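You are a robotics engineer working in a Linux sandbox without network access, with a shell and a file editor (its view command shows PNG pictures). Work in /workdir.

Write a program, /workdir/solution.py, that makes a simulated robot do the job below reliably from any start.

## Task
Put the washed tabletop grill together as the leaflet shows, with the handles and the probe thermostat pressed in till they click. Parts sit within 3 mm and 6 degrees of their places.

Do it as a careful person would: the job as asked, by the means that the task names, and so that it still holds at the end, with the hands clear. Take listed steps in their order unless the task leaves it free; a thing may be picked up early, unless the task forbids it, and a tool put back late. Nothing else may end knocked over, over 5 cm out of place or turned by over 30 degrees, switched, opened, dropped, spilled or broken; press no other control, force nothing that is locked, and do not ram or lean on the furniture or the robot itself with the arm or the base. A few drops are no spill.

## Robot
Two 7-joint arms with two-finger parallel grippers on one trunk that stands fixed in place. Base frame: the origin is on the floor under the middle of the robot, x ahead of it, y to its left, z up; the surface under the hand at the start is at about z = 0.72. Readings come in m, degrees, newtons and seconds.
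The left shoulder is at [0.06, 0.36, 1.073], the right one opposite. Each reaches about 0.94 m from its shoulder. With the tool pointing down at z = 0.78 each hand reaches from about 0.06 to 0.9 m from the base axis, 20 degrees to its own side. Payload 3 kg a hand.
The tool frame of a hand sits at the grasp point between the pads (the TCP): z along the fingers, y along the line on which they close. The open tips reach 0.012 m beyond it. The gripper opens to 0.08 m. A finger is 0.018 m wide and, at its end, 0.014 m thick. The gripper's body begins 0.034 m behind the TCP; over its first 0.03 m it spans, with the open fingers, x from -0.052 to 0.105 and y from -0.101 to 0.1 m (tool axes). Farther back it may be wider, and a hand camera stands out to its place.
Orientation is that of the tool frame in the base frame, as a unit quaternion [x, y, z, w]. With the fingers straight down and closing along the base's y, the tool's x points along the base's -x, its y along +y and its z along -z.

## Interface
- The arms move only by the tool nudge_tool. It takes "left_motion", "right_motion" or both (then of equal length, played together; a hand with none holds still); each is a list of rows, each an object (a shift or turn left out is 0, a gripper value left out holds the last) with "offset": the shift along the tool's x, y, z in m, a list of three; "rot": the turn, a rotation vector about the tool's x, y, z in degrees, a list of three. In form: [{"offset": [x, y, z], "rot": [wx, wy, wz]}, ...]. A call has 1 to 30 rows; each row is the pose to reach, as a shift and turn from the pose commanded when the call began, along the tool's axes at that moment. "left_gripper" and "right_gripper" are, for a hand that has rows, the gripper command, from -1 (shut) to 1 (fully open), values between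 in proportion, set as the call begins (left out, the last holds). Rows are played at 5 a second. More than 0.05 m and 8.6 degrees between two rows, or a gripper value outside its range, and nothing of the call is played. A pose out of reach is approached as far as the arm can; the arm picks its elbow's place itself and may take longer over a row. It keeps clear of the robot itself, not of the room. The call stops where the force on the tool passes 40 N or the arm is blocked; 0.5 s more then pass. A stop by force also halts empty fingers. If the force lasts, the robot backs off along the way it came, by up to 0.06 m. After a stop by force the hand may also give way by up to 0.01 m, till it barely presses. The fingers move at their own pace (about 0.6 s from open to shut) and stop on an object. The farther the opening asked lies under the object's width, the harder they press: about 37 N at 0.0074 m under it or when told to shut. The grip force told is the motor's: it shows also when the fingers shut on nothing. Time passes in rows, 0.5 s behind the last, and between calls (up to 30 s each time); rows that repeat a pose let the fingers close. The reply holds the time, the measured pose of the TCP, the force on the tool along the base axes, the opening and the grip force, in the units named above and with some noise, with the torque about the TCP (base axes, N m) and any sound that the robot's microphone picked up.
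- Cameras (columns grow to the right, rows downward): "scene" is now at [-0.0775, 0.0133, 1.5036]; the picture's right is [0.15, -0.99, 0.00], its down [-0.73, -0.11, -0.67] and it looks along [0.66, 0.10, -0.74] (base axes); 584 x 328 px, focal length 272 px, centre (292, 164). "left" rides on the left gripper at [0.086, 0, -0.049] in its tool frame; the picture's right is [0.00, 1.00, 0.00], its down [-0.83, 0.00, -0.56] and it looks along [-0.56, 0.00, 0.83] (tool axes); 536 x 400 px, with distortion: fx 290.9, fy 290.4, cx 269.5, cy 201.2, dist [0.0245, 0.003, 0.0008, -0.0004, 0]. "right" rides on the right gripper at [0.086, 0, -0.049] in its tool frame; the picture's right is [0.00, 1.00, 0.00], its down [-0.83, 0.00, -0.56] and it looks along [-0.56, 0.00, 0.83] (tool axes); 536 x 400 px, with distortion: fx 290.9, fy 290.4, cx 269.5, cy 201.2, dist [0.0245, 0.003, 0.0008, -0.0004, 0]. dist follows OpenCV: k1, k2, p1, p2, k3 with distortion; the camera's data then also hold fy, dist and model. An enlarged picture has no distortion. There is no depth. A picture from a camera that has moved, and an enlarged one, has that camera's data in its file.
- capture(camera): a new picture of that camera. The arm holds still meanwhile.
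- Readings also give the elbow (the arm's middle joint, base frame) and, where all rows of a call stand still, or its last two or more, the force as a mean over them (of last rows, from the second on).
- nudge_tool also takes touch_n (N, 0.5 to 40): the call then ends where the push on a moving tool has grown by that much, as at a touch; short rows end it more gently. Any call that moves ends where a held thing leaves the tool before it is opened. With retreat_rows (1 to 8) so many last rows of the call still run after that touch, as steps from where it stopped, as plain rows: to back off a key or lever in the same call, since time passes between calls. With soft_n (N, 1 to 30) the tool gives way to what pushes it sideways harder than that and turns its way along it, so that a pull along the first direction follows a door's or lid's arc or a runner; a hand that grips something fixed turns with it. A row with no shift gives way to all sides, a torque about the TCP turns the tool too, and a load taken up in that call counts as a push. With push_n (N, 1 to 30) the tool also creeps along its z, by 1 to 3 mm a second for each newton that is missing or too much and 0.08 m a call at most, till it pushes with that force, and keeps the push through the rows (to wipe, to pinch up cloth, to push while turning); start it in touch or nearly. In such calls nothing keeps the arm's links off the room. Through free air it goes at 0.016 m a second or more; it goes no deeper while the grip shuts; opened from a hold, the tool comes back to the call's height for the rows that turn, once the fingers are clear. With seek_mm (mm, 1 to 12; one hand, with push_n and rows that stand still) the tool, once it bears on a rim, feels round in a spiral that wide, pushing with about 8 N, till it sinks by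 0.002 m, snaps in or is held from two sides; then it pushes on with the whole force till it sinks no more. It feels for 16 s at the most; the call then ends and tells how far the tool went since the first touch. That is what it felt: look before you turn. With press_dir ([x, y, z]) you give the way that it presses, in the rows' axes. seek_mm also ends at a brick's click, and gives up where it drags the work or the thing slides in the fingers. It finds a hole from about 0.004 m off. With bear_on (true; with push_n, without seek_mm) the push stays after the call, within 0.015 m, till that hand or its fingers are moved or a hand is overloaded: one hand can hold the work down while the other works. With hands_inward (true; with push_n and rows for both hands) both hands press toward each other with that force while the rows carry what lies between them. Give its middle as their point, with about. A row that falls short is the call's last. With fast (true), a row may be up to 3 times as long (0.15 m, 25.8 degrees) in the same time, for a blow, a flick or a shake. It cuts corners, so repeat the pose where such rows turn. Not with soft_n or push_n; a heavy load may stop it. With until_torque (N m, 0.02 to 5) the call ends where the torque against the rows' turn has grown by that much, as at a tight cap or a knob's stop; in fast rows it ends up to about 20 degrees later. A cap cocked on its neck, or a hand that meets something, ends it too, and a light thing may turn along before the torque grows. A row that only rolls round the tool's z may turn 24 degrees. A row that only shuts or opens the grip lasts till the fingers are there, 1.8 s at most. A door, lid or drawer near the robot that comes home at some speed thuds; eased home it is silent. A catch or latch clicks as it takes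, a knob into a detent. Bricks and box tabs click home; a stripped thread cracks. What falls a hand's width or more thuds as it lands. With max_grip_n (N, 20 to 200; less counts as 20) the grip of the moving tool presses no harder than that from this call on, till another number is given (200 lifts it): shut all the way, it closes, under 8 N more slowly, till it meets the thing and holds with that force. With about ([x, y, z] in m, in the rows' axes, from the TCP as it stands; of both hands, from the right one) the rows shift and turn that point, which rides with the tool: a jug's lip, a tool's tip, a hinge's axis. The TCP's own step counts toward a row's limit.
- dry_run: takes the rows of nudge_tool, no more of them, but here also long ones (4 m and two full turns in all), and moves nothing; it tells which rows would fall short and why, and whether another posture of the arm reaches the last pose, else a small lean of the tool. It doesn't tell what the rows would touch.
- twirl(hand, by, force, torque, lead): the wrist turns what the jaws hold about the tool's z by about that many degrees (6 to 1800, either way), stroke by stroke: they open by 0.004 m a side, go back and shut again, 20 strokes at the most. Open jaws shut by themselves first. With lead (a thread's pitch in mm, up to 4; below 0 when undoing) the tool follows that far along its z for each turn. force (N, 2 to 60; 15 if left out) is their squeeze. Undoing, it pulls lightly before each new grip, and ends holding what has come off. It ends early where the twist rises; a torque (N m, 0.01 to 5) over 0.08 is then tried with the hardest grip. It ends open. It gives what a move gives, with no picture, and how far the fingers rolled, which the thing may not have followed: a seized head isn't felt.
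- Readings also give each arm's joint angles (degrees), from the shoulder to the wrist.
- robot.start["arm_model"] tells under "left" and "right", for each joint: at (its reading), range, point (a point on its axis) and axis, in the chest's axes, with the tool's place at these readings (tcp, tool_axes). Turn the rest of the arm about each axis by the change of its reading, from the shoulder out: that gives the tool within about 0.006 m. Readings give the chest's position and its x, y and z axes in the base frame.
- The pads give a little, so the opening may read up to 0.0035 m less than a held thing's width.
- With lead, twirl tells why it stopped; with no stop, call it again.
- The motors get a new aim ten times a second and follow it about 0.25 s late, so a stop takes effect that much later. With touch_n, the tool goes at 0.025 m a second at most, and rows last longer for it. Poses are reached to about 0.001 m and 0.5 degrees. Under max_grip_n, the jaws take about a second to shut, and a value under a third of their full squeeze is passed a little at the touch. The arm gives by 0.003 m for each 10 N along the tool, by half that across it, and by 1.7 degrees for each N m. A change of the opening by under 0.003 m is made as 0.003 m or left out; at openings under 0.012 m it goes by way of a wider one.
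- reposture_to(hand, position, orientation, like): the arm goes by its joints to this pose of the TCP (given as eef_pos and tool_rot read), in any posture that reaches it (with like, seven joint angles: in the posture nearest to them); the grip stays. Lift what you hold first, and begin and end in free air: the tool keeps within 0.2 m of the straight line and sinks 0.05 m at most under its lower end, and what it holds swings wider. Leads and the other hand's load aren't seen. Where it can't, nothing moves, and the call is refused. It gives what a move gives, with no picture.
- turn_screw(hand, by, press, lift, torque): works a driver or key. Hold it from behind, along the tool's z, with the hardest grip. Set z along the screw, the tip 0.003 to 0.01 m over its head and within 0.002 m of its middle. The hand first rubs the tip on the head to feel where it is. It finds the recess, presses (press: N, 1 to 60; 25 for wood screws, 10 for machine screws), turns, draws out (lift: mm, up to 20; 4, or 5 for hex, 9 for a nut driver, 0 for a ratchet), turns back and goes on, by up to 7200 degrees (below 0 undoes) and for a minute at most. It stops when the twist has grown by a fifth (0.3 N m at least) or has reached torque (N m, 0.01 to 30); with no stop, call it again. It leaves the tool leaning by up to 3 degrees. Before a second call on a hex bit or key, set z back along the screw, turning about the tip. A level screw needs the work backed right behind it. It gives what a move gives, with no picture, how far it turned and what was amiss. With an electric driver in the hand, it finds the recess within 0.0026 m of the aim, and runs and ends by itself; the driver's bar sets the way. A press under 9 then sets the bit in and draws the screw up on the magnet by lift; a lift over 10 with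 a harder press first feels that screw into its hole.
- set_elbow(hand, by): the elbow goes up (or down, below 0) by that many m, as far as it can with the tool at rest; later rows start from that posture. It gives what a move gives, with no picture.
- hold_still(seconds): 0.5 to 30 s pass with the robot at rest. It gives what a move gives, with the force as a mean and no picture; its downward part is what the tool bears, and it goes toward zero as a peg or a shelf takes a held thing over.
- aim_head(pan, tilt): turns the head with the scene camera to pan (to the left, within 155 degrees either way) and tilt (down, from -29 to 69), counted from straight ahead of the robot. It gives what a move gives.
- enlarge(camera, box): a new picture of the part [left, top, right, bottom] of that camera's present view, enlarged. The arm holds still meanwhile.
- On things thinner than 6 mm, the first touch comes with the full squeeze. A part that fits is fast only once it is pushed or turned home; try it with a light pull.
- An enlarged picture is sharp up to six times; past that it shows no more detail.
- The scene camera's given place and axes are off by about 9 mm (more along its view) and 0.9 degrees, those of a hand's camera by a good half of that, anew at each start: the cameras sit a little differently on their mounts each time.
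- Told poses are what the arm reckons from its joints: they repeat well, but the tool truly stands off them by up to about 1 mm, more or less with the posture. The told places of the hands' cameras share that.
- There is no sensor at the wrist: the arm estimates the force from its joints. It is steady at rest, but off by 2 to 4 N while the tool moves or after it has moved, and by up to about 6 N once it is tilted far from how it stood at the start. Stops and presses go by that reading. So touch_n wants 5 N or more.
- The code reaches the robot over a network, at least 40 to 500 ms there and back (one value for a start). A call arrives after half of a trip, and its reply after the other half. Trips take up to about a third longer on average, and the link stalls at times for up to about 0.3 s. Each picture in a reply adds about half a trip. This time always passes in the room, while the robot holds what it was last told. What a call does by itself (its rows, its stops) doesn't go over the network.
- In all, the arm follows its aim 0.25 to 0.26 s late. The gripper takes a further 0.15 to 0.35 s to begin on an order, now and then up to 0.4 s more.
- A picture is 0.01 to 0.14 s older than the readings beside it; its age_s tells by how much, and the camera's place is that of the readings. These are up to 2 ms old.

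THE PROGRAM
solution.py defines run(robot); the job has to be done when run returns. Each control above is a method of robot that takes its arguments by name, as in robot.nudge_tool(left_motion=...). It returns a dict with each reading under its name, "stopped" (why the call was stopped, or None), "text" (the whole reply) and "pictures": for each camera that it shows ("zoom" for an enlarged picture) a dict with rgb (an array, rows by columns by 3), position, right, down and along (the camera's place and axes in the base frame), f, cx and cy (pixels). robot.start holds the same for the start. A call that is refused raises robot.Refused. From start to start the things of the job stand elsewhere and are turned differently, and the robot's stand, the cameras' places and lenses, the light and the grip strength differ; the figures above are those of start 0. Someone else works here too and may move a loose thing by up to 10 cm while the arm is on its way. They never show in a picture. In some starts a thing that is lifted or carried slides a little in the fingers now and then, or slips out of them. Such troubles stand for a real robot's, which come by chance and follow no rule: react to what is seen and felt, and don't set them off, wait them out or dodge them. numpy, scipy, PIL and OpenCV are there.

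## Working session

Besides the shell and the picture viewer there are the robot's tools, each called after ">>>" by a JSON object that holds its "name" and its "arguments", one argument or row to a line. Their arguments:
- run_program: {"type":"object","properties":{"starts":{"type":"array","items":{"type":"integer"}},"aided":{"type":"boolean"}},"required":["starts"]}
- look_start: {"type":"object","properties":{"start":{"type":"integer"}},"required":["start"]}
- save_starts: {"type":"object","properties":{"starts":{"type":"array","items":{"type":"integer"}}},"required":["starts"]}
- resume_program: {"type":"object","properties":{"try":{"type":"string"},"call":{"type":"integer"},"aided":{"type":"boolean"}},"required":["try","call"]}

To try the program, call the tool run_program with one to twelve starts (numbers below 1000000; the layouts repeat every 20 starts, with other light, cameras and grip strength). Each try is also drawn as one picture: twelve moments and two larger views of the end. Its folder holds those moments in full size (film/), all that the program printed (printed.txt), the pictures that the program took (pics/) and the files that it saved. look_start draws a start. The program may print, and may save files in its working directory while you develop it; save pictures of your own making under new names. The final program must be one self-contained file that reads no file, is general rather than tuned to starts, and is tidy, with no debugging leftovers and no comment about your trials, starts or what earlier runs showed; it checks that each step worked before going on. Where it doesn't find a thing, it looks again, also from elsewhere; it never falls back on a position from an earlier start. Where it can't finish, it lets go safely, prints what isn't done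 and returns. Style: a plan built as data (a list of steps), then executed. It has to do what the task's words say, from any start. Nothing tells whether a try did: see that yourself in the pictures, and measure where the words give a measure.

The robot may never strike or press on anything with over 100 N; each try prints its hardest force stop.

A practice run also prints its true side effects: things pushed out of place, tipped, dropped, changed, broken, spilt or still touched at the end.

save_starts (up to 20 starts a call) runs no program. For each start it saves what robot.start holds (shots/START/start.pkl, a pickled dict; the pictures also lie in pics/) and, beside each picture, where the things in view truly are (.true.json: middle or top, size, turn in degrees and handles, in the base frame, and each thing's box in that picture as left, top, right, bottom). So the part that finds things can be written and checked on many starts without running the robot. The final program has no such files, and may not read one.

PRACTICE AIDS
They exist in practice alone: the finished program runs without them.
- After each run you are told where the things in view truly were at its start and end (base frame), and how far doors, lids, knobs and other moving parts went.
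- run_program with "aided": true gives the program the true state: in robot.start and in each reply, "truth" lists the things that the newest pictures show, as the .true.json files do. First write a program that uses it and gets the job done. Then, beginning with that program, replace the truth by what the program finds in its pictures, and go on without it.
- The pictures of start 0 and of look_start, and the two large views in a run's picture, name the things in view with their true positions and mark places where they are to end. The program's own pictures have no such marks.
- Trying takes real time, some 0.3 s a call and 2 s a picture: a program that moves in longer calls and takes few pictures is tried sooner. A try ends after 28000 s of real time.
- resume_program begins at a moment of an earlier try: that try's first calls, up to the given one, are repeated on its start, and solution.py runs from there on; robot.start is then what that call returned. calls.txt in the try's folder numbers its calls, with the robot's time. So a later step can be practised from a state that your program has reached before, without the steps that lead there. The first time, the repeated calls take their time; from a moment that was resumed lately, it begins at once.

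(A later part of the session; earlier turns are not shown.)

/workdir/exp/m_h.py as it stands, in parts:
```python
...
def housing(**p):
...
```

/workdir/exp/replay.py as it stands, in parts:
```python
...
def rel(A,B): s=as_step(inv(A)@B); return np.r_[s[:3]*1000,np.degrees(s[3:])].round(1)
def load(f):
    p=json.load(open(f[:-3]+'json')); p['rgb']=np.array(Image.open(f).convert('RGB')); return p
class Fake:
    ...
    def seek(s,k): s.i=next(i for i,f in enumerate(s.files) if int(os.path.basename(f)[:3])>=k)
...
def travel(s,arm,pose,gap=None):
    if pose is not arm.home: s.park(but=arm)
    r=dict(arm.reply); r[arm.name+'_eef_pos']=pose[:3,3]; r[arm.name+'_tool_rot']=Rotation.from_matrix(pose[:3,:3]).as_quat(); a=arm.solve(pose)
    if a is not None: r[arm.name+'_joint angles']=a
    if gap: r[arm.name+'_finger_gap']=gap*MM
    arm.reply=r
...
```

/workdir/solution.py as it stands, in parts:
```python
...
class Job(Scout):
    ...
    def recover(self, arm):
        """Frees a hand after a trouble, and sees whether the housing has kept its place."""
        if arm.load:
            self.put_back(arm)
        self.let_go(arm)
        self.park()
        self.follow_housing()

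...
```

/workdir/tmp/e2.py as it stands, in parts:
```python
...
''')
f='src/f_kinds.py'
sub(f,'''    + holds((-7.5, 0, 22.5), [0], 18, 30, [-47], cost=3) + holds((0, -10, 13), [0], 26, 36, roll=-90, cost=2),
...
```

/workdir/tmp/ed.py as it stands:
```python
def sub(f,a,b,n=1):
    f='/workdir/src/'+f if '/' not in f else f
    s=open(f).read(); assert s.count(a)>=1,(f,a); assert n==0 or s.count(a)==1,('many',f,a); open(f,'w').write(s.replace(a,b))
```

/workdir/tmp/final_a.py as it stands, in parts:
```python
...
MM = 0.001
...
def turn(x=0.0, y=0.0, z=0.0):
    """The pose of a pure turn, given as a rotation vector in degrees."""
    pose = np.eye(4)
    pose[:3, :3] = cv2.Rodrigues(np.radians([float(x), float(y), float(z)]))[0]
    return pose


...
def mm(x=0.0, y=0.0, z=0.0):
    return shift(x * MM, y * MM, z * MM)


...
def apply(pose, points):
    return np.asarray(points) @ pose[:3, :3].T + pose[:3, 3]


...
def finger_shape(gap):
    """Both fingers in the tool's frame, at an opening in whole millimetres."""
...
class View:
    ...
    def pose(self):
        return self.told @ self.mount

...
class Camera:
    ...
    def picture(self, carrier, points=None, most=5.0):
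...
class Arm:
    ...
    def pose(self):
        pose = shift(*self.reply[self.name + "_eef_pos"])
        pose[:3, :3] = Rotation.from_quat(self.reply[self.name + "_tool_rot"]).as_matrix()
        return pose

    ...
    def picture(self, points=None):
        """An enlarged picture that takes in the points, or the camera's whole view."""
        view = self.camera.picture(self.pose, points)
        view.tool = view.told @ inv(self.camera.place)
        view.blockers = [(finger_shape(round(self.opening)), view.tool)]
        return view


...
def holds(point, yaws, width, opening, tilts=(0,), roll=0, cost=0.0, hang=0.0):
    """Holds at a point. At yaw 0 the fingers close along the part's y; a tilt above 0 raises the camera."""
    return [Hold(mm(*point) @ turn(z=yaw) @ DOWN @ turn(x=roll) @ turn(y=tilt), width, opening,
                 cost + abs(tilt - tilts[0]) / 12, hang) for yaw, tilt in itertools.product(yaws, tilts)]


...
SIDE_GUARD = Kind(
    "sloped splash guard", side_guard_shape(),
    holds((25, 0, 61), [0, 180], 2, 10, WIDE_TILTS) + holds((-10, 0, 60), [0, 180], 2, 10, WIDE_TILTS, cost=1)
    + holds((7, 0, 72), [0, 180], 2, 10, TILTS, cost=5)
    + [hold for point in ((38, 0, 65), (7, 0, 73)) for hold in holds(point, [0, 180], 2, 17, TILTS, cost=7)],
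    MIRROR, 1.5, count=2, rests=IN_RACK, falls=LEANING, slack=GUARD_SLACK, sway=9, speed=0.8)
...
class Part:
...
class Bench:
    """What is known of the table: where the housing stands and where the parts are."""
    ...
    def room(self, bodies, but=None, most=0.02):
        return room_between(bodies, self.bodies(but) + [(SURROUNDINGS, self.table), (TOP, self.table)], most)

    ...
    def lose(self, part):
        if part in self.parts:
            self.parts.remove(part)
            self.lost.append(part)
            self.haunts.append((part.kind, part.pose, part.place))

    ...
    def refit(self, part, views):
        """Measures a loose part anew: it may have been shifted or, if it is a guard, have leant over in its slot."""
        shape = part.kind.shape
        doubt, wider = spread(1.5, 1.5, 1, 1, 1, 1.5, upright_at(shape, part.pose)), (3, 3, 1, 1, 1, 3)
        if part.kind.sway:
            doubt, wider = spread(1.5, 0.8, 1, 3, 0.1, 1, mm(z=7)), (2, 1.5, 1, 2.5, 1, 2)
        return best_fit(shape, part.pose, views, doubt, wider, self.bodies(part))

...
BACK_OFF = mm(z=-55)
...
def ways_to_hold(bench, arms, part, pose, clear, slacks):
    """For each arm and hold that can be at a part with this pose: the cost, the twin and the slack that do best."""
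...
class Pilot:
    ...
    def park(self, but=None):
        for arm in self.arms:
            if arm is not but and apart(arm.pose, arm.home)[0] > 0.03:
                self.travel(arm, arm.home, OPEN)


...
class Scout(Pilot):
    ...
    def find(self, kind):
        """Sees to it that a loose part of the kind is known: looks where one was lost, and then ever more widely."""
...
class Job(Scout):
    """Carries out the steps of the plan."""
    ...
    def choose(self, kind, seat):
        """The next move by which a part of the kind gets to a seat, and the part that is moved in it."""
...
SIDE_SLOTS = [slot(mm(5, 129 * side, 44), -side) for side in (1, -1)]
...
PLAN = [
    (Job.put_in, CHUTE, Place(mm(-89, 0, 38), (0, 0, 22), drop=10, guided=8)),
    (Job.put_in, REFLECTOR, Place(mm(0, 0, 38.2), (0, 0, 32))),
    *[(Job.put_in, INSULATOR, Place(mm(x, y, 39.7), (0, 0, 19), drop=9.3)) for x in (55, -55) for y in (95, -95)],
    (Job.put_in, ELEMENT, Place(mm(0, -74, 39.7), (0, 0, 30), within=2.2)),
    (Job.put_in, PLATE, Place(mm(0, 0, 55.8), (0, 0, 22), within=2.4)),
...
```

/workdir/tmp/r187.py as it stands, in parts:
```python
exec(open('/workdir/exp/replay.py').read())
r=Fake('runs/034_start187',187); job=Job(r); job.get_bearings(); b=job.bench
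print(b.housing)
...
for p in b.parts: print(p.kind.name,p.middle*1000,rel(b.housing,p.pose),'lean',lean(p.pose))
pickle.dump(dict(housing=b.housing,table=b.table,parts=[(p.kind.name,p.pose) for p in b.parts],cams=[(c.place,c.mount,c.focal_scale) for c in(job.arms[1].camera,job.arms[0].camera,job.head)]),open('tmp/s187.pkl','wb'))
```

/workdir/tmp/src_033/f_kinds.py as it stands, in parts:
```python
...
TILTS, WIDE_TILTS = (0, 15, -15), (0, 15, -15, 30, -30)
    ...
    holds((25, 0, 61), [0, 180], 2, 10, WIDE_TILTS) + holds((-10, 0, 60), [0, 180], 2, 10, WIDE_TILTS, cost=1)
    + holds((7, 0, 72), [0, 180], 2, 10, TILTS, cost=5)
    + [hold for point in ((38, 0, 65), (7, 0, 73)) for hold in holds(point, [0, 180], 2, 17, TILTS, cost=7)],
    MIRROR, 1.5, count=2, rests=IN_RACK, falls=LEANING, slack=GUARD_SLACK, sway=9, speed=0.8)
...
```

```bash
cd /workdir && cat > tmp/r187b.py <<'E'
exec(open('/workdir/exp/replay.py').read())
r=Fake('runs/034_start187',187); job=Job(r); st=pickle.load(open('tmp/s187.pkl','rb'))
KINDS=[v for v in list(globals().values()) if isinstance(v,Kind)]
b=job.bench=Bench(st['table']); b.housing=st['housing']
b.parts=[Part(next(k for k in KINDS if k.name==n),p) for n,p in st['parts']]
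for c,(pl,m,f) in zip((job.arms[1].camera,job.arms[0].camera,job.head),st['cams']): c.place,c.mount[:],c.focal_scale=pl,m,f
for a,k,s in [p for p in PLAN if p[0] is Job.put_in][:10]: b.parts.append(Part(k,b.housing@s.pose,s,True))
job.park()
def show():
    for p in b.parts:
        if not p.seated: print('   ',p.kind.name,p.middle*1000,'top',apply(p.pose,(0.025,0,0.061))*1000,'lean %.1f'%np.degrees(np.arcsin(p.pose[0,2])), 'ways',[(a.name[0],SIDE_GUARD.holds.index(h),round(c,1),s) for (a,h),(c,_,s) in ways_to_hold(b,job.arms,p,p.pose,(0,0,40),p.kind.slack).items()] if p.kind is SIDE_GUARD else '')
show()
part,move=job.choose(SIDE_GUARD,SIDE_SLOTS[0]); print(part.middle*1000,move.arm.name,SIDE_GUARD.holds.index(move.hold),move.slack)
arm,hold=move.arm,move.hold
tool=part.pose@hold.pose@turn(x=move.slack); job.travel(arm,tool@BACK_OFF,hold.opening); print('cam',(arm.pose@arm.camera.place)[:3,3]*1000)
r.seek(344); v=arm.picture(); f=b.refit(part,[v]); print('refit',f.score,f.count,rel(part.pose,f.pose)); part.pose=f.pose; show()
tool=part.pose@hold.pose@turn(x=move.slack)
print('room',b.room([(finger_shape(hold.opening),tool)],part)/MM)
b.misses.append((part.kind,part.middle,arm,hold)); b.lose(part); job.park(); r.seek(355)
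for i in range(2):
    job.find(SIDE_GUARD); show()
    try: part,move=job.choose(SIDE_GUARD,SIDE_SLOTS[0]); print(part.middle*1000,move.arm.name,SIDE_GUARD.holds.index(move.hold),move.slack); break
    except Lost as e:
        print(e,e.part.middle*1000); pickle.dump([(p.kind.name,p.pose) for p in b.parts if not p.seated],open('tmp/s187_%d.pkl'%i,'wb')); b.lose(e.part)
E
time python3 tmp/r187b.py; sed -n 306,316p runs/034_start187/calls.txt
```

```text
    long splash guard [762.8 160.6 760.5] top [761.6 185.7 786.4] lean -5.7 ways 
    sloped splash guard [713.  164.  760.3] top [709.6 139.2 786.3] lean -4.5 ways [('r', 3, np.float64(3.8), 4), ('r', 5, np.float64(6.1), 8), ('r', 7, np.float64(1.4), 2), ('r', 9, np.float64(2.6), -4), ('r', 17, np.float64(6.6), 4), ('r', 23, np.float64(9.1), 10), ('r', 25, np.float64(2.2), 2), ('r', 29, np.float64(6.2), 4), ('r', 31, np.float64(2.7), 0), ('r', 37, np.float64(4.2), 2), ('l', 0, np.float64(0.6), -2), ('l', 1, np.float64(0.6), 0), ('l', 2, np.float64(1.3), -2), ('l', 3, np.float64(2.2), 4), ('l', 5, np.float64(4.5), 0), ('l', 6, np.float64(1.3), 2), ('l', 7, np.float64(20.1), -18), ('l', 10, np.float64(0.9), -2), ('l', 11, np.float64(1.5), -2), ('l', 12, np.float64(0.6), 0), ('l', 14, np.float64(2.9), 6), ('l', 15, np.float64(3.5), 0), ('l', 16, np.float64(0.6), 0), ('l', 18, np.float64(2.9), -6), ('l', 20, np.float64(0.2), 2), ('l', 21, np.float64(0.2), 0), ('l', 22, np.float64(0.2), 0), ('l', 23, np.float64(2.8), -2), ('l', 24, np.float64(0.2), 0), ('l', 25, np.float64(15.1), -14), ('l', 26, np.float64(2.3), 2), ('l', 27, np.float64(2.3), 2), ('l', 28, np.float64(2.3), 2), ('l', 29, np.float64(6.0), -4), ('l', 30, np.float64(2.3), -2), ('l', 31, np.float64(23.5), -20), ('l', 32, np.float64(2.2), 2), ('l', 33, np.float64(2.2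), 2), ('l', 34, np.float64(2.2), 2), ('l', 35, np.float64(4.8), -2), ('l', 36, np.float64(2.2), -2), ('l', 37, np.float64(16.5), -14)]
    sloped splash guard [737.3 162.9 760. ] top [734.4 138.  785.9] lean -3.5 ways [('r', 7, np.float64(6.6), 2), ('r', 25, np.float64(6.4), 8), ('r', 31, np.float64(4.7), 4), ('l', 0, np.float64(1.9), 0), ('l', 1, np.float64(1.9), -2), ('l', 2, np.float64(2.6), 0), ('l', 5, np.float64(5.1), -2), ('l', 6, np.float64(2.6), 0), ('l', 10, np.float64(2.1), 0), ('l', 11, np.float64(2.7), 2), ('l', 12, np.float64(2.2), 0), ('l', 15, np.float64(4.2), -2), ('l', 16, np.float64(2.2), 0), ('l', 20, np.float64(0.5), 0), ('l', 21, np.float64(0.5), 0), ('l', 22, np.float64(0.5), 0), ('l', 23, np.float64(3.2), -2), ('l', 24, np.float64(0.5), 0), ('l', 25, np.float64(12.7), -10), ('l', 26, np.float64(2.6), 0), ('l', 27, np.float64(2.7), -2), ('l', 28, np.float64(2.7), -2), ('l', 29, np.float64(6.3), -2), ('l', 30, np.float64(2.7), 2), ('l', 32, np.float64(2.6), 0), ('l', 33, np.float64(2.6), 0), ('l', 34, np.float64(2.6), 0), ('l', 35, np.float64(5.1), -2), ('l', 36, np.float64(2.6), 0)]
[737.3 162.9 760. ] left 0 0
cam [732.7 224.4 890.3]
  pic left 344_zoom.png [0.7325, 0.2243, 0.89]
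refit 0.9340806617209925 210 [-0.2  0.2 -0.  -0.1  0.  -0.2]
    long splash guard [762.8 160.6 760.5] top [761.6 185.7 786.4] lean -5.7 ways 
    sloped splash guard [713.  164.  760.3] top [709.6 139.2 786.3] lean -4.5 ways [('r', 3, np.float64(3.8), 4), ('r', 5, np.float64(6.1), 8), ('r', 7, np.float64(1.4), 2), ('r', 9, np.float64(2.6), -4), ('r', 17, np.float64(6.6), 4), ('r', 23, np.float64(9.0), 10), ('r', 25, np.float64(2.0), 2), ('r', 29, np.float64(6.1), 4), ('r', 31, np.float64(2.7), 0), ('r', 37, np.float64(4.1), 2), ('l', 0, np.float64(0.6), -2), ('l', 1, np.float64(0.5), 0), ('l', 2, np.float64(1.2), -2), ('l', 3, np.float64(2.2), 4), ('l', 5, np.float64(4.3), 0), ('l', 6, np.float64(1.2), 2), ('l', 7, np.float64(20.0), -18), ('l', 10, np.float64(0.7), -2), ('l', 11, np.float64(1.3), -2), ('l', 12, np.float64(0.6), 0), ('l', 14, np.float64(2.9), 6), ('l', 15, np.float64(3.3), 0), ('l', 16, np.float64(0.6), 0), ('l', 18, np.float64(2.9), -6), ('l', 20, np.float64(0.0), 0), ('l', 21, np.float64(0.0), 0), ('l', 22, np.float64(0.0), 0), ('l', 23, 2.8, -2), ('l', 24, np.float64(0.0), 0), ('l', 25, np.float64(15.0), -14), ('l', 26, np.float64(2.2), 2), ('l', 27, np.float64(2.3), 2), ('l', 28, np.float64(2.2), 2), ('l', 29, np.float64(5.9), -4), ('l', 30, np.float64(2.2), -2), ('l', 31, np.float64(23.4), -20), ('l', 32, np.float64(2.0), 2), ('l', 33, np.float64(2.1), 2), ('l', 34, np.float64(2.0), 2), ('l', 35, np.float64(4.7), -2), ('l', 36, np.float64(2.0), -2), ('l', 37, np.float64(16.4), -14)]
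    sloped splash guard [737.5 163.1 760. ] top [734.6 138.1 785.9] lean -3.3 ways [('r', 7, np.float64(6.8), 2), ('r', 25, np.float64(6.8), 8), ('r', 31, np.float64(5.0), 2), ('l', 0, np.float64(1.7), 0), ('l', 1, np.float64(2.0), -2), ('l', 2, np.float64(2.4), 0), ('l', 5, np.float64(5.0), 0), ('l', 6, np.float64(2.4), 0), ('l', 10, np.float64(1.9), 0), ('l', 11, np.float64(2.6), 0), ('l', 12, np.float64(2.4), -2), ('l', 15, np.float64(4.1), 0), ('l', 16, np.float64(2.4), 2), ('l', 20, np.float64(0.7), 0), ('l', 21, np.float64(0.7), 0), ('l', 22, np.float64(0.7), 0), ('l', 23, np.float64(3.2), -2), ('l', 24, np.float64(0.7), 0), ('l', 25, np.float64(12.3), -10), ('l', 26, np.float64(2.7), 0), ('l', 27, np.float64(2.8), -2), ('l', 28, np.float64(2.8), -2), ('l', 29, np.float64(6.3), -2), ('l', 30, np.float64(2.8), 2), ('l', 32, np.float64(2.7), 0), ('l', 33, np.float64(2.7), 0), ('l', 34, np.float64(2.7), 0), ('l', 35, np.float64(5.2), -2), ('l', 36, np.float64(2.7), 0)]
room 2.1188184268544683
  pic left 355_zoom.png [0.6194, 0.1641, 1.0274]
  pic left 357_zoom.png [0.7072, 0.2767, 1.0289]
  pic left 359_zoom.png [0.6345, 0.2489, 0.9286]
  pic left 361_zoom.png [0.6353, 0.0771, 0.9285]
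    long splash guard [762.1 161.1 759.3] top [760.8 186.2 785.2] lean -6.3 ways 
    sloped splash guard [711.9 164.2 759.5] top [708.4 139.4 785.5] lean -4.4 ways []
    sloped splash guard [734.2 162.3 759. ] top [728.3 137.5 784.5] lean -9.9 ways []
the sloped splash guard cannot be brought to its place by either hand [711.9 164.2 759.5]
  pic left 364_zoom.png [0.593, 0.1649, 1.0435]
  pic left 366_zoom.png [0.6812, 0.2778, 1.0434]
  pic left 368_zoom.png [0.6101, 0.2506, 0.9441]
  pic left 370_zoom.png [0.6092, 0.078, 0.9441]
    long splash guard [761.9 161.1 759.2] top [760.8 186.2 785.1] lean -5.7 ways 
    sloped splash guard [734.3 162.1 759. ] top [728.2 137.3 784.5] lean -10.3 ways []
    sloped splash guard [711.7 164.1 759.5] top [708.4 139.4 785.5] lean -4.2 ways []
the sloped splash guard cannot be brought to its place by either hand [734.3 162.1 759. ]
306 649.7 s nudge_tool
307 650.0 s enlarge
308 650.4 s enlarge
309 652.1 s nudge_tool
310 654.4 s nudge_tool
311 657.1 s nudge_tool
312 658.9 s nudge_tool
313 660.8 s nudge_tool
314 662.7 s nudge_tool
315 666.3 s nudge_tool
316 666.5 s enlarge
real	2m34.401s
user	2m35.441s
sys	0m0.142s
```

```bash
cd /workdir && grep -h " g10 " runs/033_*/log.txt | grep -o "gap [0-9.]*" | sort | uniq -c | sort -rn | head -8; grep -h -A9 "TAKE sloped" runs/033_start17[6-9]/log.txt | grep "settle\|feel<take" | cut -c1-130 | head -24
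cat > tmp/r187c.py <<'E'
exec(open('/workdir/exp/replay.py').read())
r=Fake('runs/034_start187',187); job=Job(r); st=pickle.load(open('tmp/s187.pkl','rb'))
KINDS=[v for v in list(globals().values()) if isinstance(v,Kind)]
b=job.bench=Bench(st['table']); b.housing=st['housing']
loose=[Part(next(k for k in KINDS if k.name==n),p) for n,p in pickle.load(open('tmp/s187_0.pkl','rb'))]
b.parts=list(loose)
for a,k,s in [p for p in PLAN if p[0] is Job.put_in][:10]: b.parts.append(Part(k,b.housing@s.pose,s,True))
job.park()
for p in loose[1:]:
    print(p.middle*1000)
    for pt in ((25,0,61),(38,0,65),(38,0,61),(-10,0,60),(7,0,72),(-30,0,53)):
        for op in (10,7,6,5):
            h=holds(pt,[0],2,op)[0]
            rs=[b.room([(finger_shape(op),p.pose@h.pose@turn(x=s)@mm(z=-d)) for d in (0,15,30)],p)/MM for s in range(-20,21,4)]
            print(' ',pt,op,np.array(rs))
E
time python3 tmp/r187c.py
```

```text
     13 gap 10.4
     12 gap 10.6
      8 gap 9.6
      8 gap 10.7
      8 gap 10.3
      7 gap 10.1
      6 gap 10.5
      5 gap 9.9
   #292 t529 l go<move<settle n4   err [-0.1  0.1  0.1 -0.1  0.1  0.2] F [-1.  -1.5  0.5] gap 9.9 q   
   #293 t531 l go<feel<take n8  {'touch_n': 7} err [-0.1 -0.3  0.1  0.3 -0.3 -0. ] F [-0.6 -0.3  1.8] gap 9.9 q   
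   #294 t533 l go<feel<take n9  {'touch_n': 5} err [ 0.1 -0.2 -0.1 -0.1 -0.1 -0. ] F [ 0.3 -1.6 -0.2] gap 9.9 q [  6  68  19  58 -
   #323 t574 l go<move<settle n4   err [ 0.7  0.  -0.4  0.1  0.1 -0.2] F [ 0.6 -2.1  0.3] gap 10.6 q   
   #324 t576 l go<feel<take n9  {'touch_n': 7} err [ 0.4  0.6  0.6  0.1  0.1 -0.2] F [ 0.8 -1.7  0.3] gap 10.6 q [  4  63  21  66 
   #325 t578 l go<feel<take n9  {'touch_n': 5} err [-0.5 -0.5  0.  -0.5  0.1  0.4] F [-1.2 -1.5 -0.3] gap 10.6 q [  4  64  20  66 
   #328 t584 l go<feel<take n10  {'touch_n': 14} err [ 0.  -0.6 -0.5  0.1 -0.1  0.1] F [ 0.5 -1.9 -3.4] gap 1.6 q [  3  60  21  68
   #295 t575 l go<move<settle n4   err [ 0.5  0.2 -0.5  0.1  0.1  0. ] F [0.1 0.9 2.2] gap 10.0 q   
   #296 t577 l go<feel<take n9  {'touch_n': 7} err [-0.7  0.6  0.7  0.1  0.1  0. ] F [ 0.5 -0.4  0.9] gap 10.0 q [ 19  41   0 103 
   #297 t580 l go<feel<take n9  {'touch_n': 5} err [ 0.1 -1.  -0.5 -0.  -0.3 -0. ] F [ 2.2  0.3 -0.7] gap 10.0 q [ 19  42   0 104 
   #323 t621 l go<move<settle n4   err [-0.  -0.3  0.2 -0.1 -0.1 -0. ] F [ 0.3  0.3 -0.8] gap 10.7 q   
   #324 t623 l go<feel<take n8  {'touch_n': 7} err [ 0.5  0.6  0.1 -0.1 -0.1 -0. ] F [ 1.7 -1.7 -0.8] gap 10.7 q   
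   #325 t626 l go<feel<take n9  {'touch_n': 5} err [ 0.3 -0.3 -0.3 -0.1 -0.1 -0. ] F [1.5 0.1 1.3] gap 10.7 q [ 20  38   0 110  -3
   #327 t630 l go<feel<take n10  {'touch_n': 14} err [-0.4  0.  -0.3  0.2 -0.2 -0. ] F [ 1.1 -1.4 -2.4] gap 1.5 q [ 19  35   0 110
   #293 t597 l go<move<settle n4   err [ 1.1  0.8 -0.6 -0.1 -0.1 -0.1] F [-0.7 -1.4  0. ] gap 9.3 q   
   #294 t598 l go<move<settle n3   err [-0.6 -0.4  0.1  0.4  0.2 -0.2] F [ 0.2 -0.2  0.3] gap 9.3 q   
   #295 t600 l go<feel<take n8  {'touch_n': 7} err [ 0.2  0.2  0.  -0.1  0.4 -0.2] F [-0.4 -1.2 -0.1] gap 9.3 q   
   #296 t603 l go<feel<take n9  {'touch_n': 5} err [ 0.3 -0.4 -0.1 -0.2 -0.2  0.3] F [-1.3  0.5  0.4] gap 9.3 q [ 26  57   5  73  
   #326 t655 r go<move<settle n4   err [-0.1 -0.4 -0.  -0.1  0.1 -0.3] F [ 0.6 -0.2  5.3] gap 10.4 q   
   #327 t658 r go<feel<take n9  {'touch_n': 7} err [-0.3  0.5 -0.8  0.3 -0.3  0.1] F [-0.5 -1.5  5.5] gap 10.4 q [ 23  51   8  84 
   #328 t660 r go<feel<take n10  {'touch_n': 5} err [ 0.4 -0.1 -0.1 -0.2 -0.2  0.1] F [-1.1 -1.4  4.6] gap 10.4 q [ 23  53   8  83
   #330 t665 r go<feel<take n10  {'touch_n': 14} err [-0.3 -0.3  0.3  0.   0.   0. ] F [ 0.1 -1.7  2. ] gap 1.7 q [ 23  50   9  84
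   #364 t724 r go<move<settle n4   err [ 0.5 -0.1  0.9 -0.1 -0.   0.2] F [ 0.3 -0.9  4.9] gap 9.6 q   
   #365 t725 r go<move<settle n3   err [-0.6 -0.1 -1.   0.3 -0.3 -0.3] F [ 0.  -2.1  3.1] gap 9.6 q   
[711.9 164.2 759.5]
  (25, 0, 61) 10 [-2.  -1.4 -1.  -1.  -0.4 -0.3 -0.2 -0.2 -0.4 -0.6 -0.9]
  (25, 0, 61) 7 [-0.5 -0.9 -0.3  0.5  1.1  0.6  0.6  0.6  0.6  0.6  0.6]
  (25, 0, 61) 6 [-1.  -0.4  0.2  1.   1.6  0.6  0.6  0.6  0.6  0.6  0.6]
  (25, 0, 61) 5 [-0.5  0.1  0.7  1.5  1.8  0.6  0.6  0.6  0.6  0.6  0.6]
  (38, 0, 65) 10 [-0.3 -1.4 -1.8 -1.2 -0.7 -0.3  0.1  0.3  0.5  0.6  0.5]
  (38, 0, 65) 7 [-0.3 -1.1 -0.6  0.1  0.8  1.2  1.6  1.8  2.   1.6  2. ]
  (38, 0, 65) 6 [-0.3 -0.8 -0.1  0.6  1.3  1.7  2.1  2.3  2.5  2.   2.5]
  (38, 0, 65) 5 [-0.3 -0.3  0.4  1.1  1.8  2.2  2.6  2.8  3.   2.5  2.9]
  (38, 0, 61) 10 [-2.  -1.4 -1.  -1.  -0.4 -0.3 -0.2 -0.2 -0.3 -0.5 -0.8]
  (38, 0, 61) 7 [-0.6 -0.9 -0.3  0.5  1.1  1.2  1.2  1.3  1.   1.   0.7]
  (38, 0, 61) 6 [-1.  -0.4  0.2  1.   1.6  1.7  1.6  1.8  1.4  1.5  1.2]
  (38, 0, 61) 5 [-0.5  0.1  0.7  1.5  2.1  2.2  2.1  2.3  1.9  2.   1.7]
  (-10, 0, 60) 10 [-1.6 -1.1 -1.  -1.  -0.4 -0.3 -0.4 -0.5 -0.7 -1.  -1.3]
  (-10, 0, 60) 7 [-0.6 -0.8 -0.2  0.5  1.1  1.2  1.1  1.   0.8  0.5  0.2]
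  (-10, 0, 60) 6 [-0.9 -0.4  0.3  1.   1.4  1.4  1.4  1.3  1.3  1.   0.7]
  (-10, 0, 60) 5 [-0.4  0.1  0.8  1.5  1.4  1.4  1.4  1.3  1.3  1.3  0.9]
  (7, 0, 72) 10 [-1.7 -2.7 -2.4 -1.9 -1.4 -1.1 -0.8 -0.6 -0.5 -0.5 -0.6]
  (7, 0, 72) 7 [-1.7 -1.5 -0.9 -0.6  0.1  0.4  0.7  0.9  1.   1.   0.9]
  (7, 0, 72) 6 [-1.7 -1.  -0.8 -0.1  0.6  0.9  1.2  1.4  1.5  1.5  1.4]
  (7, 0, 72) 5 [-1.2 -1.  -0.3  0.4  1.1  1.4  1.7  1.9  2.   2.   1.8]
  (-30, 0, 53) 10 [-1.2 -1.4 -1.  -0.3  0.2  0.  -0.1 -0.1 -0.1 -1.2 -1.6]
  (-30, 0, 53) 7 [-0.7 -0.2  0.5  1.2  1.6  1.5  1.3  0.6 -0.5 -0.9 -1.6]
  (-30, 0, 53) 6 [-0.3  0.3  0.9  1.7  2.1  2.   1.8  0.7 -0.1 -0.8 -1.6]
  (-30, 0, 53) 5 [ 0.2  0.8  1.4  2.2  2.6  2.5  1.9  0.8  0.4 -0.3 -1.4]
[734.2 162.3 759. ]
  (25, 0, 61) 10 [-4.7 -3.4 -2.2 -1.5 -1.  -0.6 -0.3 -0.7 -0.7 -0.9 -1. ]
  (25, 0, 61) 7 [-4.3 -3.2 -2.  -0.8  0.3  0.9  1.2  0.8  0.1 -0.6 -0.9]
  (25, 0, 61) 6 [-4.1 -3.  -1.9 -0.8  0.3  1.4  1.7  1.3  0.6 -0.1 -0.7]
  (25, 0, 61) 5 [-3.7 -2.5 -1.4 -0.4  0.4  1.7  2.2  1.8  1.1  0.4 -0.2]
  (38, 0, 65) 10 [-2.2 -1.7 -1.3 -1.  -0.7 -0.6 -0.5 -1.  -1.  -0.9 -1.2]
  (38, 0, 65) 7 [-0.8 -0.2  0.2  0.5  0.7  0.9  0.9  0.4 -0.3 -1.  -0.5]
  (38, 0, 65) 6 [-0.8  0.2  0.7  1.   1.2  1.4  1.4  0.9  0.2 -0.5 -1. ]
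  (38, 0, 65) 5 [-0.7  0.4  1.2  1.5  1.7  1.8  1.9  1.4  0.7  0.  -0.5]
  (38, 0, 61) 10 [-4.7 -3.5 -2.3 -1.5 -1.  -0.6 -0.3 -0.7 -0.7 -0.9 -1. ]
  (38, 0, 61) 7 [-4.4 -3.3 -2.2 -1.   0.2  0.9  1.2  0.8  0.1 -0.6 -0.9]
  (38, 0, 61) 6 [-4.2 -3.  -1.9 -0.9  0.3  1.4  1.7  1.3  0.6 -0.1 -0.6]
  (38, 0, 61) 5 [-3.7 -2.6 -1.5 -0.4  0.4  1.6  2.2  1.8  1.1  0.4 -0.2]
  (-10, 0, 60) 10 [-5.2 -3.9 -2.7 -1.6 -1.1 -0.6 -0.4 -0.7 -0.7 -0.9 -1. ]
  (-10, 0, 60) 7 [-5.  -3.9 -2.7 -1.6 -0.5 -0.4 -0.4 -0.4  0.1 -0.5 -0.9]
  (-10, 0, 60) 6 [-4.7 -3.5 -2.4 -1.3 -0.4 -0.4 -0.4 -0.4  0.6 -0.1 -0.6]
  (-10, 0, 60) 5 [-4.2 -3.  -1.9 -0.8 -0.4 -0.4 -0.4 -0.2  1.   0.4 -0.1]
  (7, 0, 72) 10 [-3.2 -2.7 -2.2 -1.8 -1.6 -1.4 -1.3 -1.6 -2.2 -2.2 -2.7]
  (7, 0, 72) 7 [-1.7 -1.2 -0.7 -0.3 -0.1  0.1  0.2 -0.3 -1.  -1.4 -1.2]
  (7, 0, 72) 6 [-1.2 -0.7 -0.2  0.2  0.4  0.6  0.7  0.2 -0.5 -1.  -0.7]
  (7, 0, 72) 5 [-1.1 -0.4  0.3  0.7  0.9  1.   1.2  0.7 -0.  -0.7 -0.3]
  (-30, 0, 53) 10 [-4.2 -3.2 -3.2 -3.2 -3.2 -2.  -0.7 -0.2 -0.8 -1.7 -3.7]
  (-30, 0, 53) 7 [-3.8 -3.2 -3.2 -3.  -1.8 -0.6  0.5  1.3  0.7 -0.3 -2.3]
  (-30, 0, 53) 6 [-3.4 -3.2 -3.2 -2.6 -1.3 -0.2  0.9  1.8  1.2  0.1 -1.9]
  (-30, 0, 53) 5 [-3.2 -3.2 -3.2 -2.1 -0.9  0.3  1.4  2.3  1.7  0.6 -1.4]
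real	0m2.289s
user	0m2.077s
sys	0m0.131s
```

```bash
cd /workdir && grep -n "def main" -A14 exp/trace.py; sed -n 148,156p exp/trace.py | cut -c1-200; grep -h "TAKE sloped" runs/03[0-3]_*/log.txt | awk '{print $7}' | sort | uniq -c
python3 - <<'E'
exec(open('/workdir/tmp/ed.py').read())
sub('src/f_kinds.py','''    + holds((7, 0, 72), [0, 180], 2, 10, TILTS, cost=5)
''','''    + holds((7, 0, 72), [0, 180], 2, 10, TILTS, cost=5) + holds((32, 0, 62), [0, 180], 2, 6, TILTS, cost=9)
''')
E
cat >> tmp/r187c.py <<'E'
E
sed -i '/^for p in loose\[1:\]/,$d' tmp/r187c.py; cat >> tmp/r187c.py <<'E'
for seat in SIDE_SLOTS:
    t=time.time(); part,move=job.choose(SIDE_GUARD,seat); print(part.middle*1000,move.arm.name,SIDE_GUARD.holds.index(move.hold),move.hold.opening,move.slack,move.place is seat,time.time()-t)
E
python3 tmp/r187c.py
```

```text
152:def main(job,step):
153-    first=next(i for i,p in enumerate(PLAN) if p[1:]==SEATS[step])
154-    for action,*things in PLAN[first:STOP]: action(job,*things)
155-    job.withdraw()
156-RESUME=None; STOP=None
157-LIMIT=4200
158-_att=Job.attempt
159-def attempt(s,kind,seat):
160-    if time.time()-G['t0']>LIMIT: raise G['r'].Refused('DEV time limit')
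161-    return _att(s,kind,seat)
162-Job.attempt=attempt
163-def truth_now(job,words=('',)):
164-    ts=job.robot.capture(camera='scene').get('truth',[]); H=[t for t in ts if 'housing' in t['name']]
165-    if not H: return ''
166-    H=H[0]; a=np.radians(H['yaw']+90); c,s_=np.cos(a),np.sin(a); out=[]
            _run(robot)
    except Exception as e:
        log(traceback.format_exc()); print('EXC',repr(e)[:150])
    log('END t %.0f real %.0f calls %d'%(robot.t,time.time()-G['t0'],robot.n))
def main(job,step):
    first=next(i for i,p in enumerate(PLAN) if p[1:]==SEATS[step])
    for action,*things in PLAN[first:STOP]: action(job,*things)
    job.withdraw()
RESUME=None; STOP=None
     63 0
      6 10
      1 12
      2 22
      5 5
[734.2 162.3 759. ] left 26 6 0 True 8.782452583312988
[734.2 162.3 759. ] left 26 6 0 True 8.96031403541565
```

```bash
cd /workdir && cat > tmp/mkres.py <<'E'
exec(open('/workdir/exp/replay.py').read())
import base64
st=pickle.load(open('tmp/s187.pkl','rb')); s0=pickle.load(open('shots/187/start.pkl','rb'))
start={k:v for k,v in s0.items() if k not in('truth','pictures')}
start['pictures']={c:{**{k:v for k,v in p.items() if k!='rgb'},'shape':p['rgb'].shape} for c,p in s0['pictures'].items()}
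SEATS=[p[1:] for p in PLAN if p[0] is Job.put_in]
parts=[(n,p,False,None) for n,p in st['parts']]+[(k.name,st['housing']@s.pose,True,i) for i,(k,s) in enumerate(SEATS[:10])]
st=dict(housing=st['housing'],table=st['table'],parts=parts,holders=[],cams=st['cams'],start=start,k=0,step=10,call=313)
open('tmp/extra187.py','w').write('RESUME=%r\n'%base64.b64encode(pickle.dumps(st)).decode()+'''
STOP=13
_restore=restore
def restore(robot,st):
    log('START TEXT',robot.start['text'][:900]); return _restore(robot,st)
_main=main
def main(job,step):
    b=job.bench; part=b.parts[2]; arm=job.arms[1]
    b.misses.append((part.kind,part.middle,arm,SIDE_GUARD.holds[0])); b.lose(part); job.recover(arm)
    _main(job,step)
''')
E
python3 tmp/mkres.py && ./mk tmp/extra187.py && python3 -m py_compile solution.py
```

```text
(no output)
```

>>> {"name": "resume_program", "arguments": {
  "try": "034_start187",
  "call": 313
}}

```text
start 187: the program ran to its end; ended at 834 s after 102 calls; force stops 0; side effects: none; picture: runs/036_start187/film.png
truly, at the start (base frame, m): grill housing middle [0.565, 0.165, 0.751], turned -90.0 degrees; cooking plate middle [0.493, 0.541, 0.739], turned -92.0 degrees; heat reflector middle [0.66, 0.564, 0.735], turned -93.0 degrees; insulator middle [0.569, -0.038, 0.739], turned 21.0 degrees; insulator middle [0.538, -0.18, 0.739], turned 22.0 degrees; insulator middle [0.55, -0.136, 0.739], turned -90.0 degrees; insulator middle [0.533, -0.041, 0.739], turned 37.0 degrees; heating element middle [0.686, -0.136, 0.737], turned -90.0 degrees; grease chute middle [0.432, 0.006, 0.733], turned 68.0 degrees; grease cup middle [0.454, -0.175, 0.739], turned -90.0 degrees; bun warmer middle [0.565, -0.282, 0.736], turned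 0.0 degrees; long splash guard middle [0.764, 0.161, 0.759], turned -93.0 degrees; sloped splash guard middle [0.739, 0.163, 0.759], turned -93.0 degrees; sloped splash guard middle [0.714, 0.164, 0.759], turned -93.0 degrees; carrying handle middle [0.605, -0.082, 0.751], turned 0.0 degrees; carrying handle middle [0.605, -0.192, 0.751], turned 0.0 degrees
truly, at the end (base frame, m): grill housing middle [0.565, 0.165, 0.751], turned -90.0 degrees; cooking plate middle [0.566, 0.163, 0.79], turned -90.0 degrees; heat reflector middle [0.565, 0.165, 0.767], turned -90.0 degrees; insulator middle [0.51, 0.261, 0.773], turned 81.0 degrees; insulator middle [0.51, 0.07, 0.773], turned -148.0 degrees; heating element middle [0.567, 0.164, 0.771], turned -90.0 degrees; grease chute middle [0.475, 0.164, 0.771], turned 90.0 degrees; grease cup middle [0.454, -0.175, 0.739], turned -90.0 degrees; bun warmer middle [0.565, -0.282, 0.736], turned 0.0 degrees; long splash guard middle [0.656, 0.165, 0.799], turned -90.0 degrees; sloped splash guard middle [0.57, 0.292, 0.799], turned 0.0 degrees; sloped splash guard middle [0.57, 0.037, 0.799], turned 0.0 degrees; carrying handle middle [0.565, 0.318, 0.782], turned 90.0 degrees; carrying handle middle [0.565, 0.012, 0.782], turned 90.0 degrees; probe thermostat middle [0.457, -0.07, 0.743], turned -90.0 degrees; plate drying board middle [0.576, 0.538, 0.723], turned -92.0 degrees
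```

```bash
cd /workdir; head -60 runs/036_start187/log.txt | cut -c1-220; cat src/[a-y]_*.py > solution.py && python3 -m py_compile solution.py; awk 'length>120' solution.py | wc -l; diff tmp/final_a.py solution.py; cp solution.py tmp/final_b.py; mkdir -p tmp/src_036; cp src/*.py tmp/src_036/
```

```text
START TEXT time: 660.8
left_eef_pos: [0.7344, 0.138, 0.8093]
left_tool_rot: [0.728, 0.685, 0.023, 0.019]
left_wrist_force: [0.5, -1.0, -1.0]
left_wrist_torque: [0.06, 0.03, -0.01]
left_finger_gap: 0.0
left_gripper_force: 21.6
left_joint angles: [14.5, 46.5, 4.6, 89.8, -6.9, 40.8, -70.9]
left_elbow: [0.3349, 0.282, 1.231]
right_eef_pos: [0.4201, -0.4598, 1.0191]
right_tool_rot: [-0.001, 1.0, -0.001, 0.002]
right_wrist_force: [0.5, 0.0, -0.4]
right_wrist_torque: [0.06, -0.07, -0.13]
right_finger_gap: 0.0798
right_gripper_force: 0.2
right_joint angles: [-9.3, -27.4, -6.2, 154.3, -3.6, 52.7, -12.7]
right_elbow: [-0.0128, -0.357, 1.3909]
left joints allow a turn about the tool's z of: [160.0, -220.0]
chest position: [-0.0, -0.0002, 1.073]
chest axes: [[1.0, 0.0, 0.0001], [0.0, 1.0, 0.0], [-0.0001, 0.0, 1.0]]
head pan, tilt: [16.6, 50.6]
stopped in row 7 (left hand): the held thing left the tool; the com
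 TROUBLE None call 314
   #316 t664 l go<move<let_go n6   err [ 0.1 -0.3  0.2  0.   0.   0. ] F [-1.  -3.5 -1. ] gap 0.0 q   
   #317 t668 l go<move<travel n14 g80.0  err [-0.1 -0.2 -0.   0.1  0.1  0.2] F [ 0.5 -2.3 -1.1] gap 80.1 q [ -5 -28 -11 154  -6  53 -11]  
  FIT f001_follow_housing_housing 0.88/590  moved [-0.1  0.   0.   0.   0.   0. ] in housing [-0.1  0.   0.   0.   0.   0. ]
STEP 10 sloped splash guard call 318 t 668 real 9
   #319 t672 l go<move<travel n12 g80.0  err [-1.6  1.2 -0.  -0.  -0.1 -0.2] F [-1.8 -3.5  0. ] gap 80.1 q [13 33  4 86  1 72 17]  
   #321 t675 l go<move<travel n12 g80.0  err [ 0.5 -0.1 -1.   0.1  0.1 -0.1] F [ 0.2 -2.1 -0.3] gap 80.1 q [  7  34  11  86 -17  68 -51]  
   #323 t678 l go<move<travel n7 g80.0  err [-0.1  0.1  0.2  0.1  0.2  0.2] F [ 0.2 -2.3 -1.3] gap 80.1 q   
   #325 t681 l go<move<travel n13 g80.0  err [-0.   0.   0.2  0.  -0.1 -0.1] F [-0.3 -2.6  0. ] gap 80.1 q [25 35 -6 97  2 47 59]  
  RETRACE 1 sloped splash guard last [174.2  -3.1   4.6   2.8  -2.8 -93.1] -> [(array([175.1,  -3.8,   4. ,   7.7,  -7.9, -93.2]), False)] 18s
 TAKE sloped splash guard left hold 26 slack 0 at [175.1  -3.8   4.    7.7  -7.9 -93.2] to [  5. 129.  44.   0.   0.   0.]
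   #327 t693 l go<move<travel n20 g6  err [ 0.   0.1  0.1 -0.3 -0.1  0.1] F [ 0.4 -2.3  0.5] gap 6.0 q [  4  41  16 100 -24  33 -58]  
  FIT f002_follow_housing_housing 0.89/591  moved [-0.1 -0.1 -0.   0.   0.   0. ] in housing [-0.1 -0.1 -0.   0.   0.   0. ]
  FIT f003_take_guard 0.97/202  moved [ 0.4 -0.3  0.2 -0.1  0.  -0.1] in housing [174.8  -4.1   4.1   7.6  -7.8 -93.3]
   #330 t696 l go<move<settle n4   err [-0.2  0.3 -0.   0.2  0.2 -0.1] F [-1.3 -2.3 -0.7] gap 6.0 q   
   #331 t698 l go<feel<take n9  {'touch_n': 7} err [-0.5 -0.1  0.5  0.1  0.  -0.1] F [-0.3 -2.8  0.7] gap 6.0 q [  6  47  15  96 -25  31 -57]  
   #332 t700 l go<feel<take n9  {'touch_n': 5} err [ 0.5  0.2 -0.5 -0.1  0.  -0.1] F [-0.2 -0.3  0.2] gap 6.0 q [  6  48  14  95 -26  31 -57]  
   #333 t702 l set_gap<take<take n4 g0  err [ 0.   0.3 -0.1 -0.1 -0.1  0.1] F [ 2.  -0.8 -1. ] gap 1.6 q   
   #334 t705 l go<feel<take n10  {'touch_n': 14} err [ 0.2 -0.5  0.3  0.2  0.  -0.1] F [ 0.7 -2.1 -0.2] gap 1.6 q [  5  45  16  96 -24  33 -58]  
   #335 t707 l go<move<travel n5   err [-0.2  0.1  0.1 -0.1 -0.1 -0. ] F [ 1.  -1.  -1.6] gap 1.6 q   
   #336 t711 l go<move<travel n14   err [ 0.   0.4 -0.8 -0.3  0.   0.3] F [-0.2 -4.5 -1.9] gap 1.6 q [ -1  15   8 128  -4  37 -10]  
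   #337 t712 l go<move<travel n3   err [ 0.9 -0.1  0.5  0.1 -0.3 -0.2] F [-1.6 -0.4  1.6] gap 1.6 q   
  FIT f004_follow_housing_housing 0.86/586  moved [ 0.1  0.   0.   0.   0.  -0. ] in housing [ 0.1  0.   0.   0.   0.  -0. ]
  FIT f005_close_view_housing 0.80/147  moved [ 0.1 -1.5 -0.2 -0.  -0.   0. ] in housing [ 0.1 -1.5 -0.2 -0.  -0.   0. ]
  FIT f006_measure_grip_guard 0.80/244 0.95/105 0.68/140 moved [ 1.5  0.1 -1.   0.1 -0.6  0.2] in housing [  7.7 140.5  98.9  -0.2  -0.8 -19.6]
  FIT f007_measure_grip_guard 0.79/241 0.96/104 0.66/138 moved [ 4.1  0.8 -1.   0.7 -2.9  0.5] in housing [ 10.3 140.3  98.9   0.   -3.2 -19.3]
   #340 t714 l go<move<travel n3   err [-0.4  0.  -0.5  0.  -0.  -0. ] F [-1.5 -1.6 -1.7] gap 1.6 q   
   #341 t716 l go<move<travel n6   err [-0.2 -0.   0.6  0.1  0.2  0.2] F [-0.8 -3.2 -1.5] gap 1.6 q   
   #342 t718 l go<move<travel n3   err [ 0.3 -0.1 -0.6  0.1  0.1 -0.2] F [ 0.4 -1.6 -1.2] gap 1.6 q   
  FIT f008_follow_housing_housing 0.84/544  moved [-0.   0.1  0.   0.  -0.   0. ] in housing [-0.   0.1  0.   0.  -0.   0. ]
  FIT f009_close_view_housing 0.83/98  moved [-0.9 -0.1 -0.3 -0.   0.  -0. ] in housing [-0.8 -1.5 -0.6 -0.1  0.  -0. ]
  FIT f010_measure_grip_guard 0.91/225 0.97/98 0.85/127 moved [-0.4  0.1  0.1  0.1  0.  -0. ] in housing [  6.7 130.   92.2   0.1  -0.4   0.5]
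   #345 t720 l go<move<line_up n3   err [-0.6  0.3  0.5  0.  -0.1 -0. ] F [ 0.2 -3.1 -0.8] gap 1.6 q   
   #346 t722 l go<move<settle n4   err [-0.2  0.1 -0.4  0.  -0.  -0. ] F [-1.4 -2.1  0.2] gap 1.6 q   
  FIT f011_follow_housing_housing 0.85/498  moved [-0.1 -0.1 -0.   0.  -0.   0. ] in housing [-0.1 -0.1 -0.   0.  -0.   0. ]
  FIT f012_close_view_housing 0.55/115  moved [ 0.1 -0.2 -0.  -0.   0.  -0. ] in housing [-0.8 -1.8 -0.6 -0.1  0.  -0.1]
  FIT f013_measure_grip_guard 0.85/224 0.97/96 0.73/128 moved [-0.4  0.1  0.1  0.1  0.   0. ] in housing [  5.1 128.6  70.6  -0.1  -0.   -0. ]
  FIT f014_measure_grip_guard 0.84/227 0.97/98 0.73/130 moved [-0.7  0.7 -0.1  0.6  0.7  0.3] in housing [  4.4 129.3  70.4   0.6   0.7   0.3]
0
1157c1157
<     + holds((7, 0, 72), [0, 180], 2, 10, TILTS, cost=5)
---
>     + holds((7, 0, 72), [0, 180], 2, 10, TILTS, cost=5) + holds((32, 0, 62), [0, 180], 2, 6, TILTS, cost=9)
```

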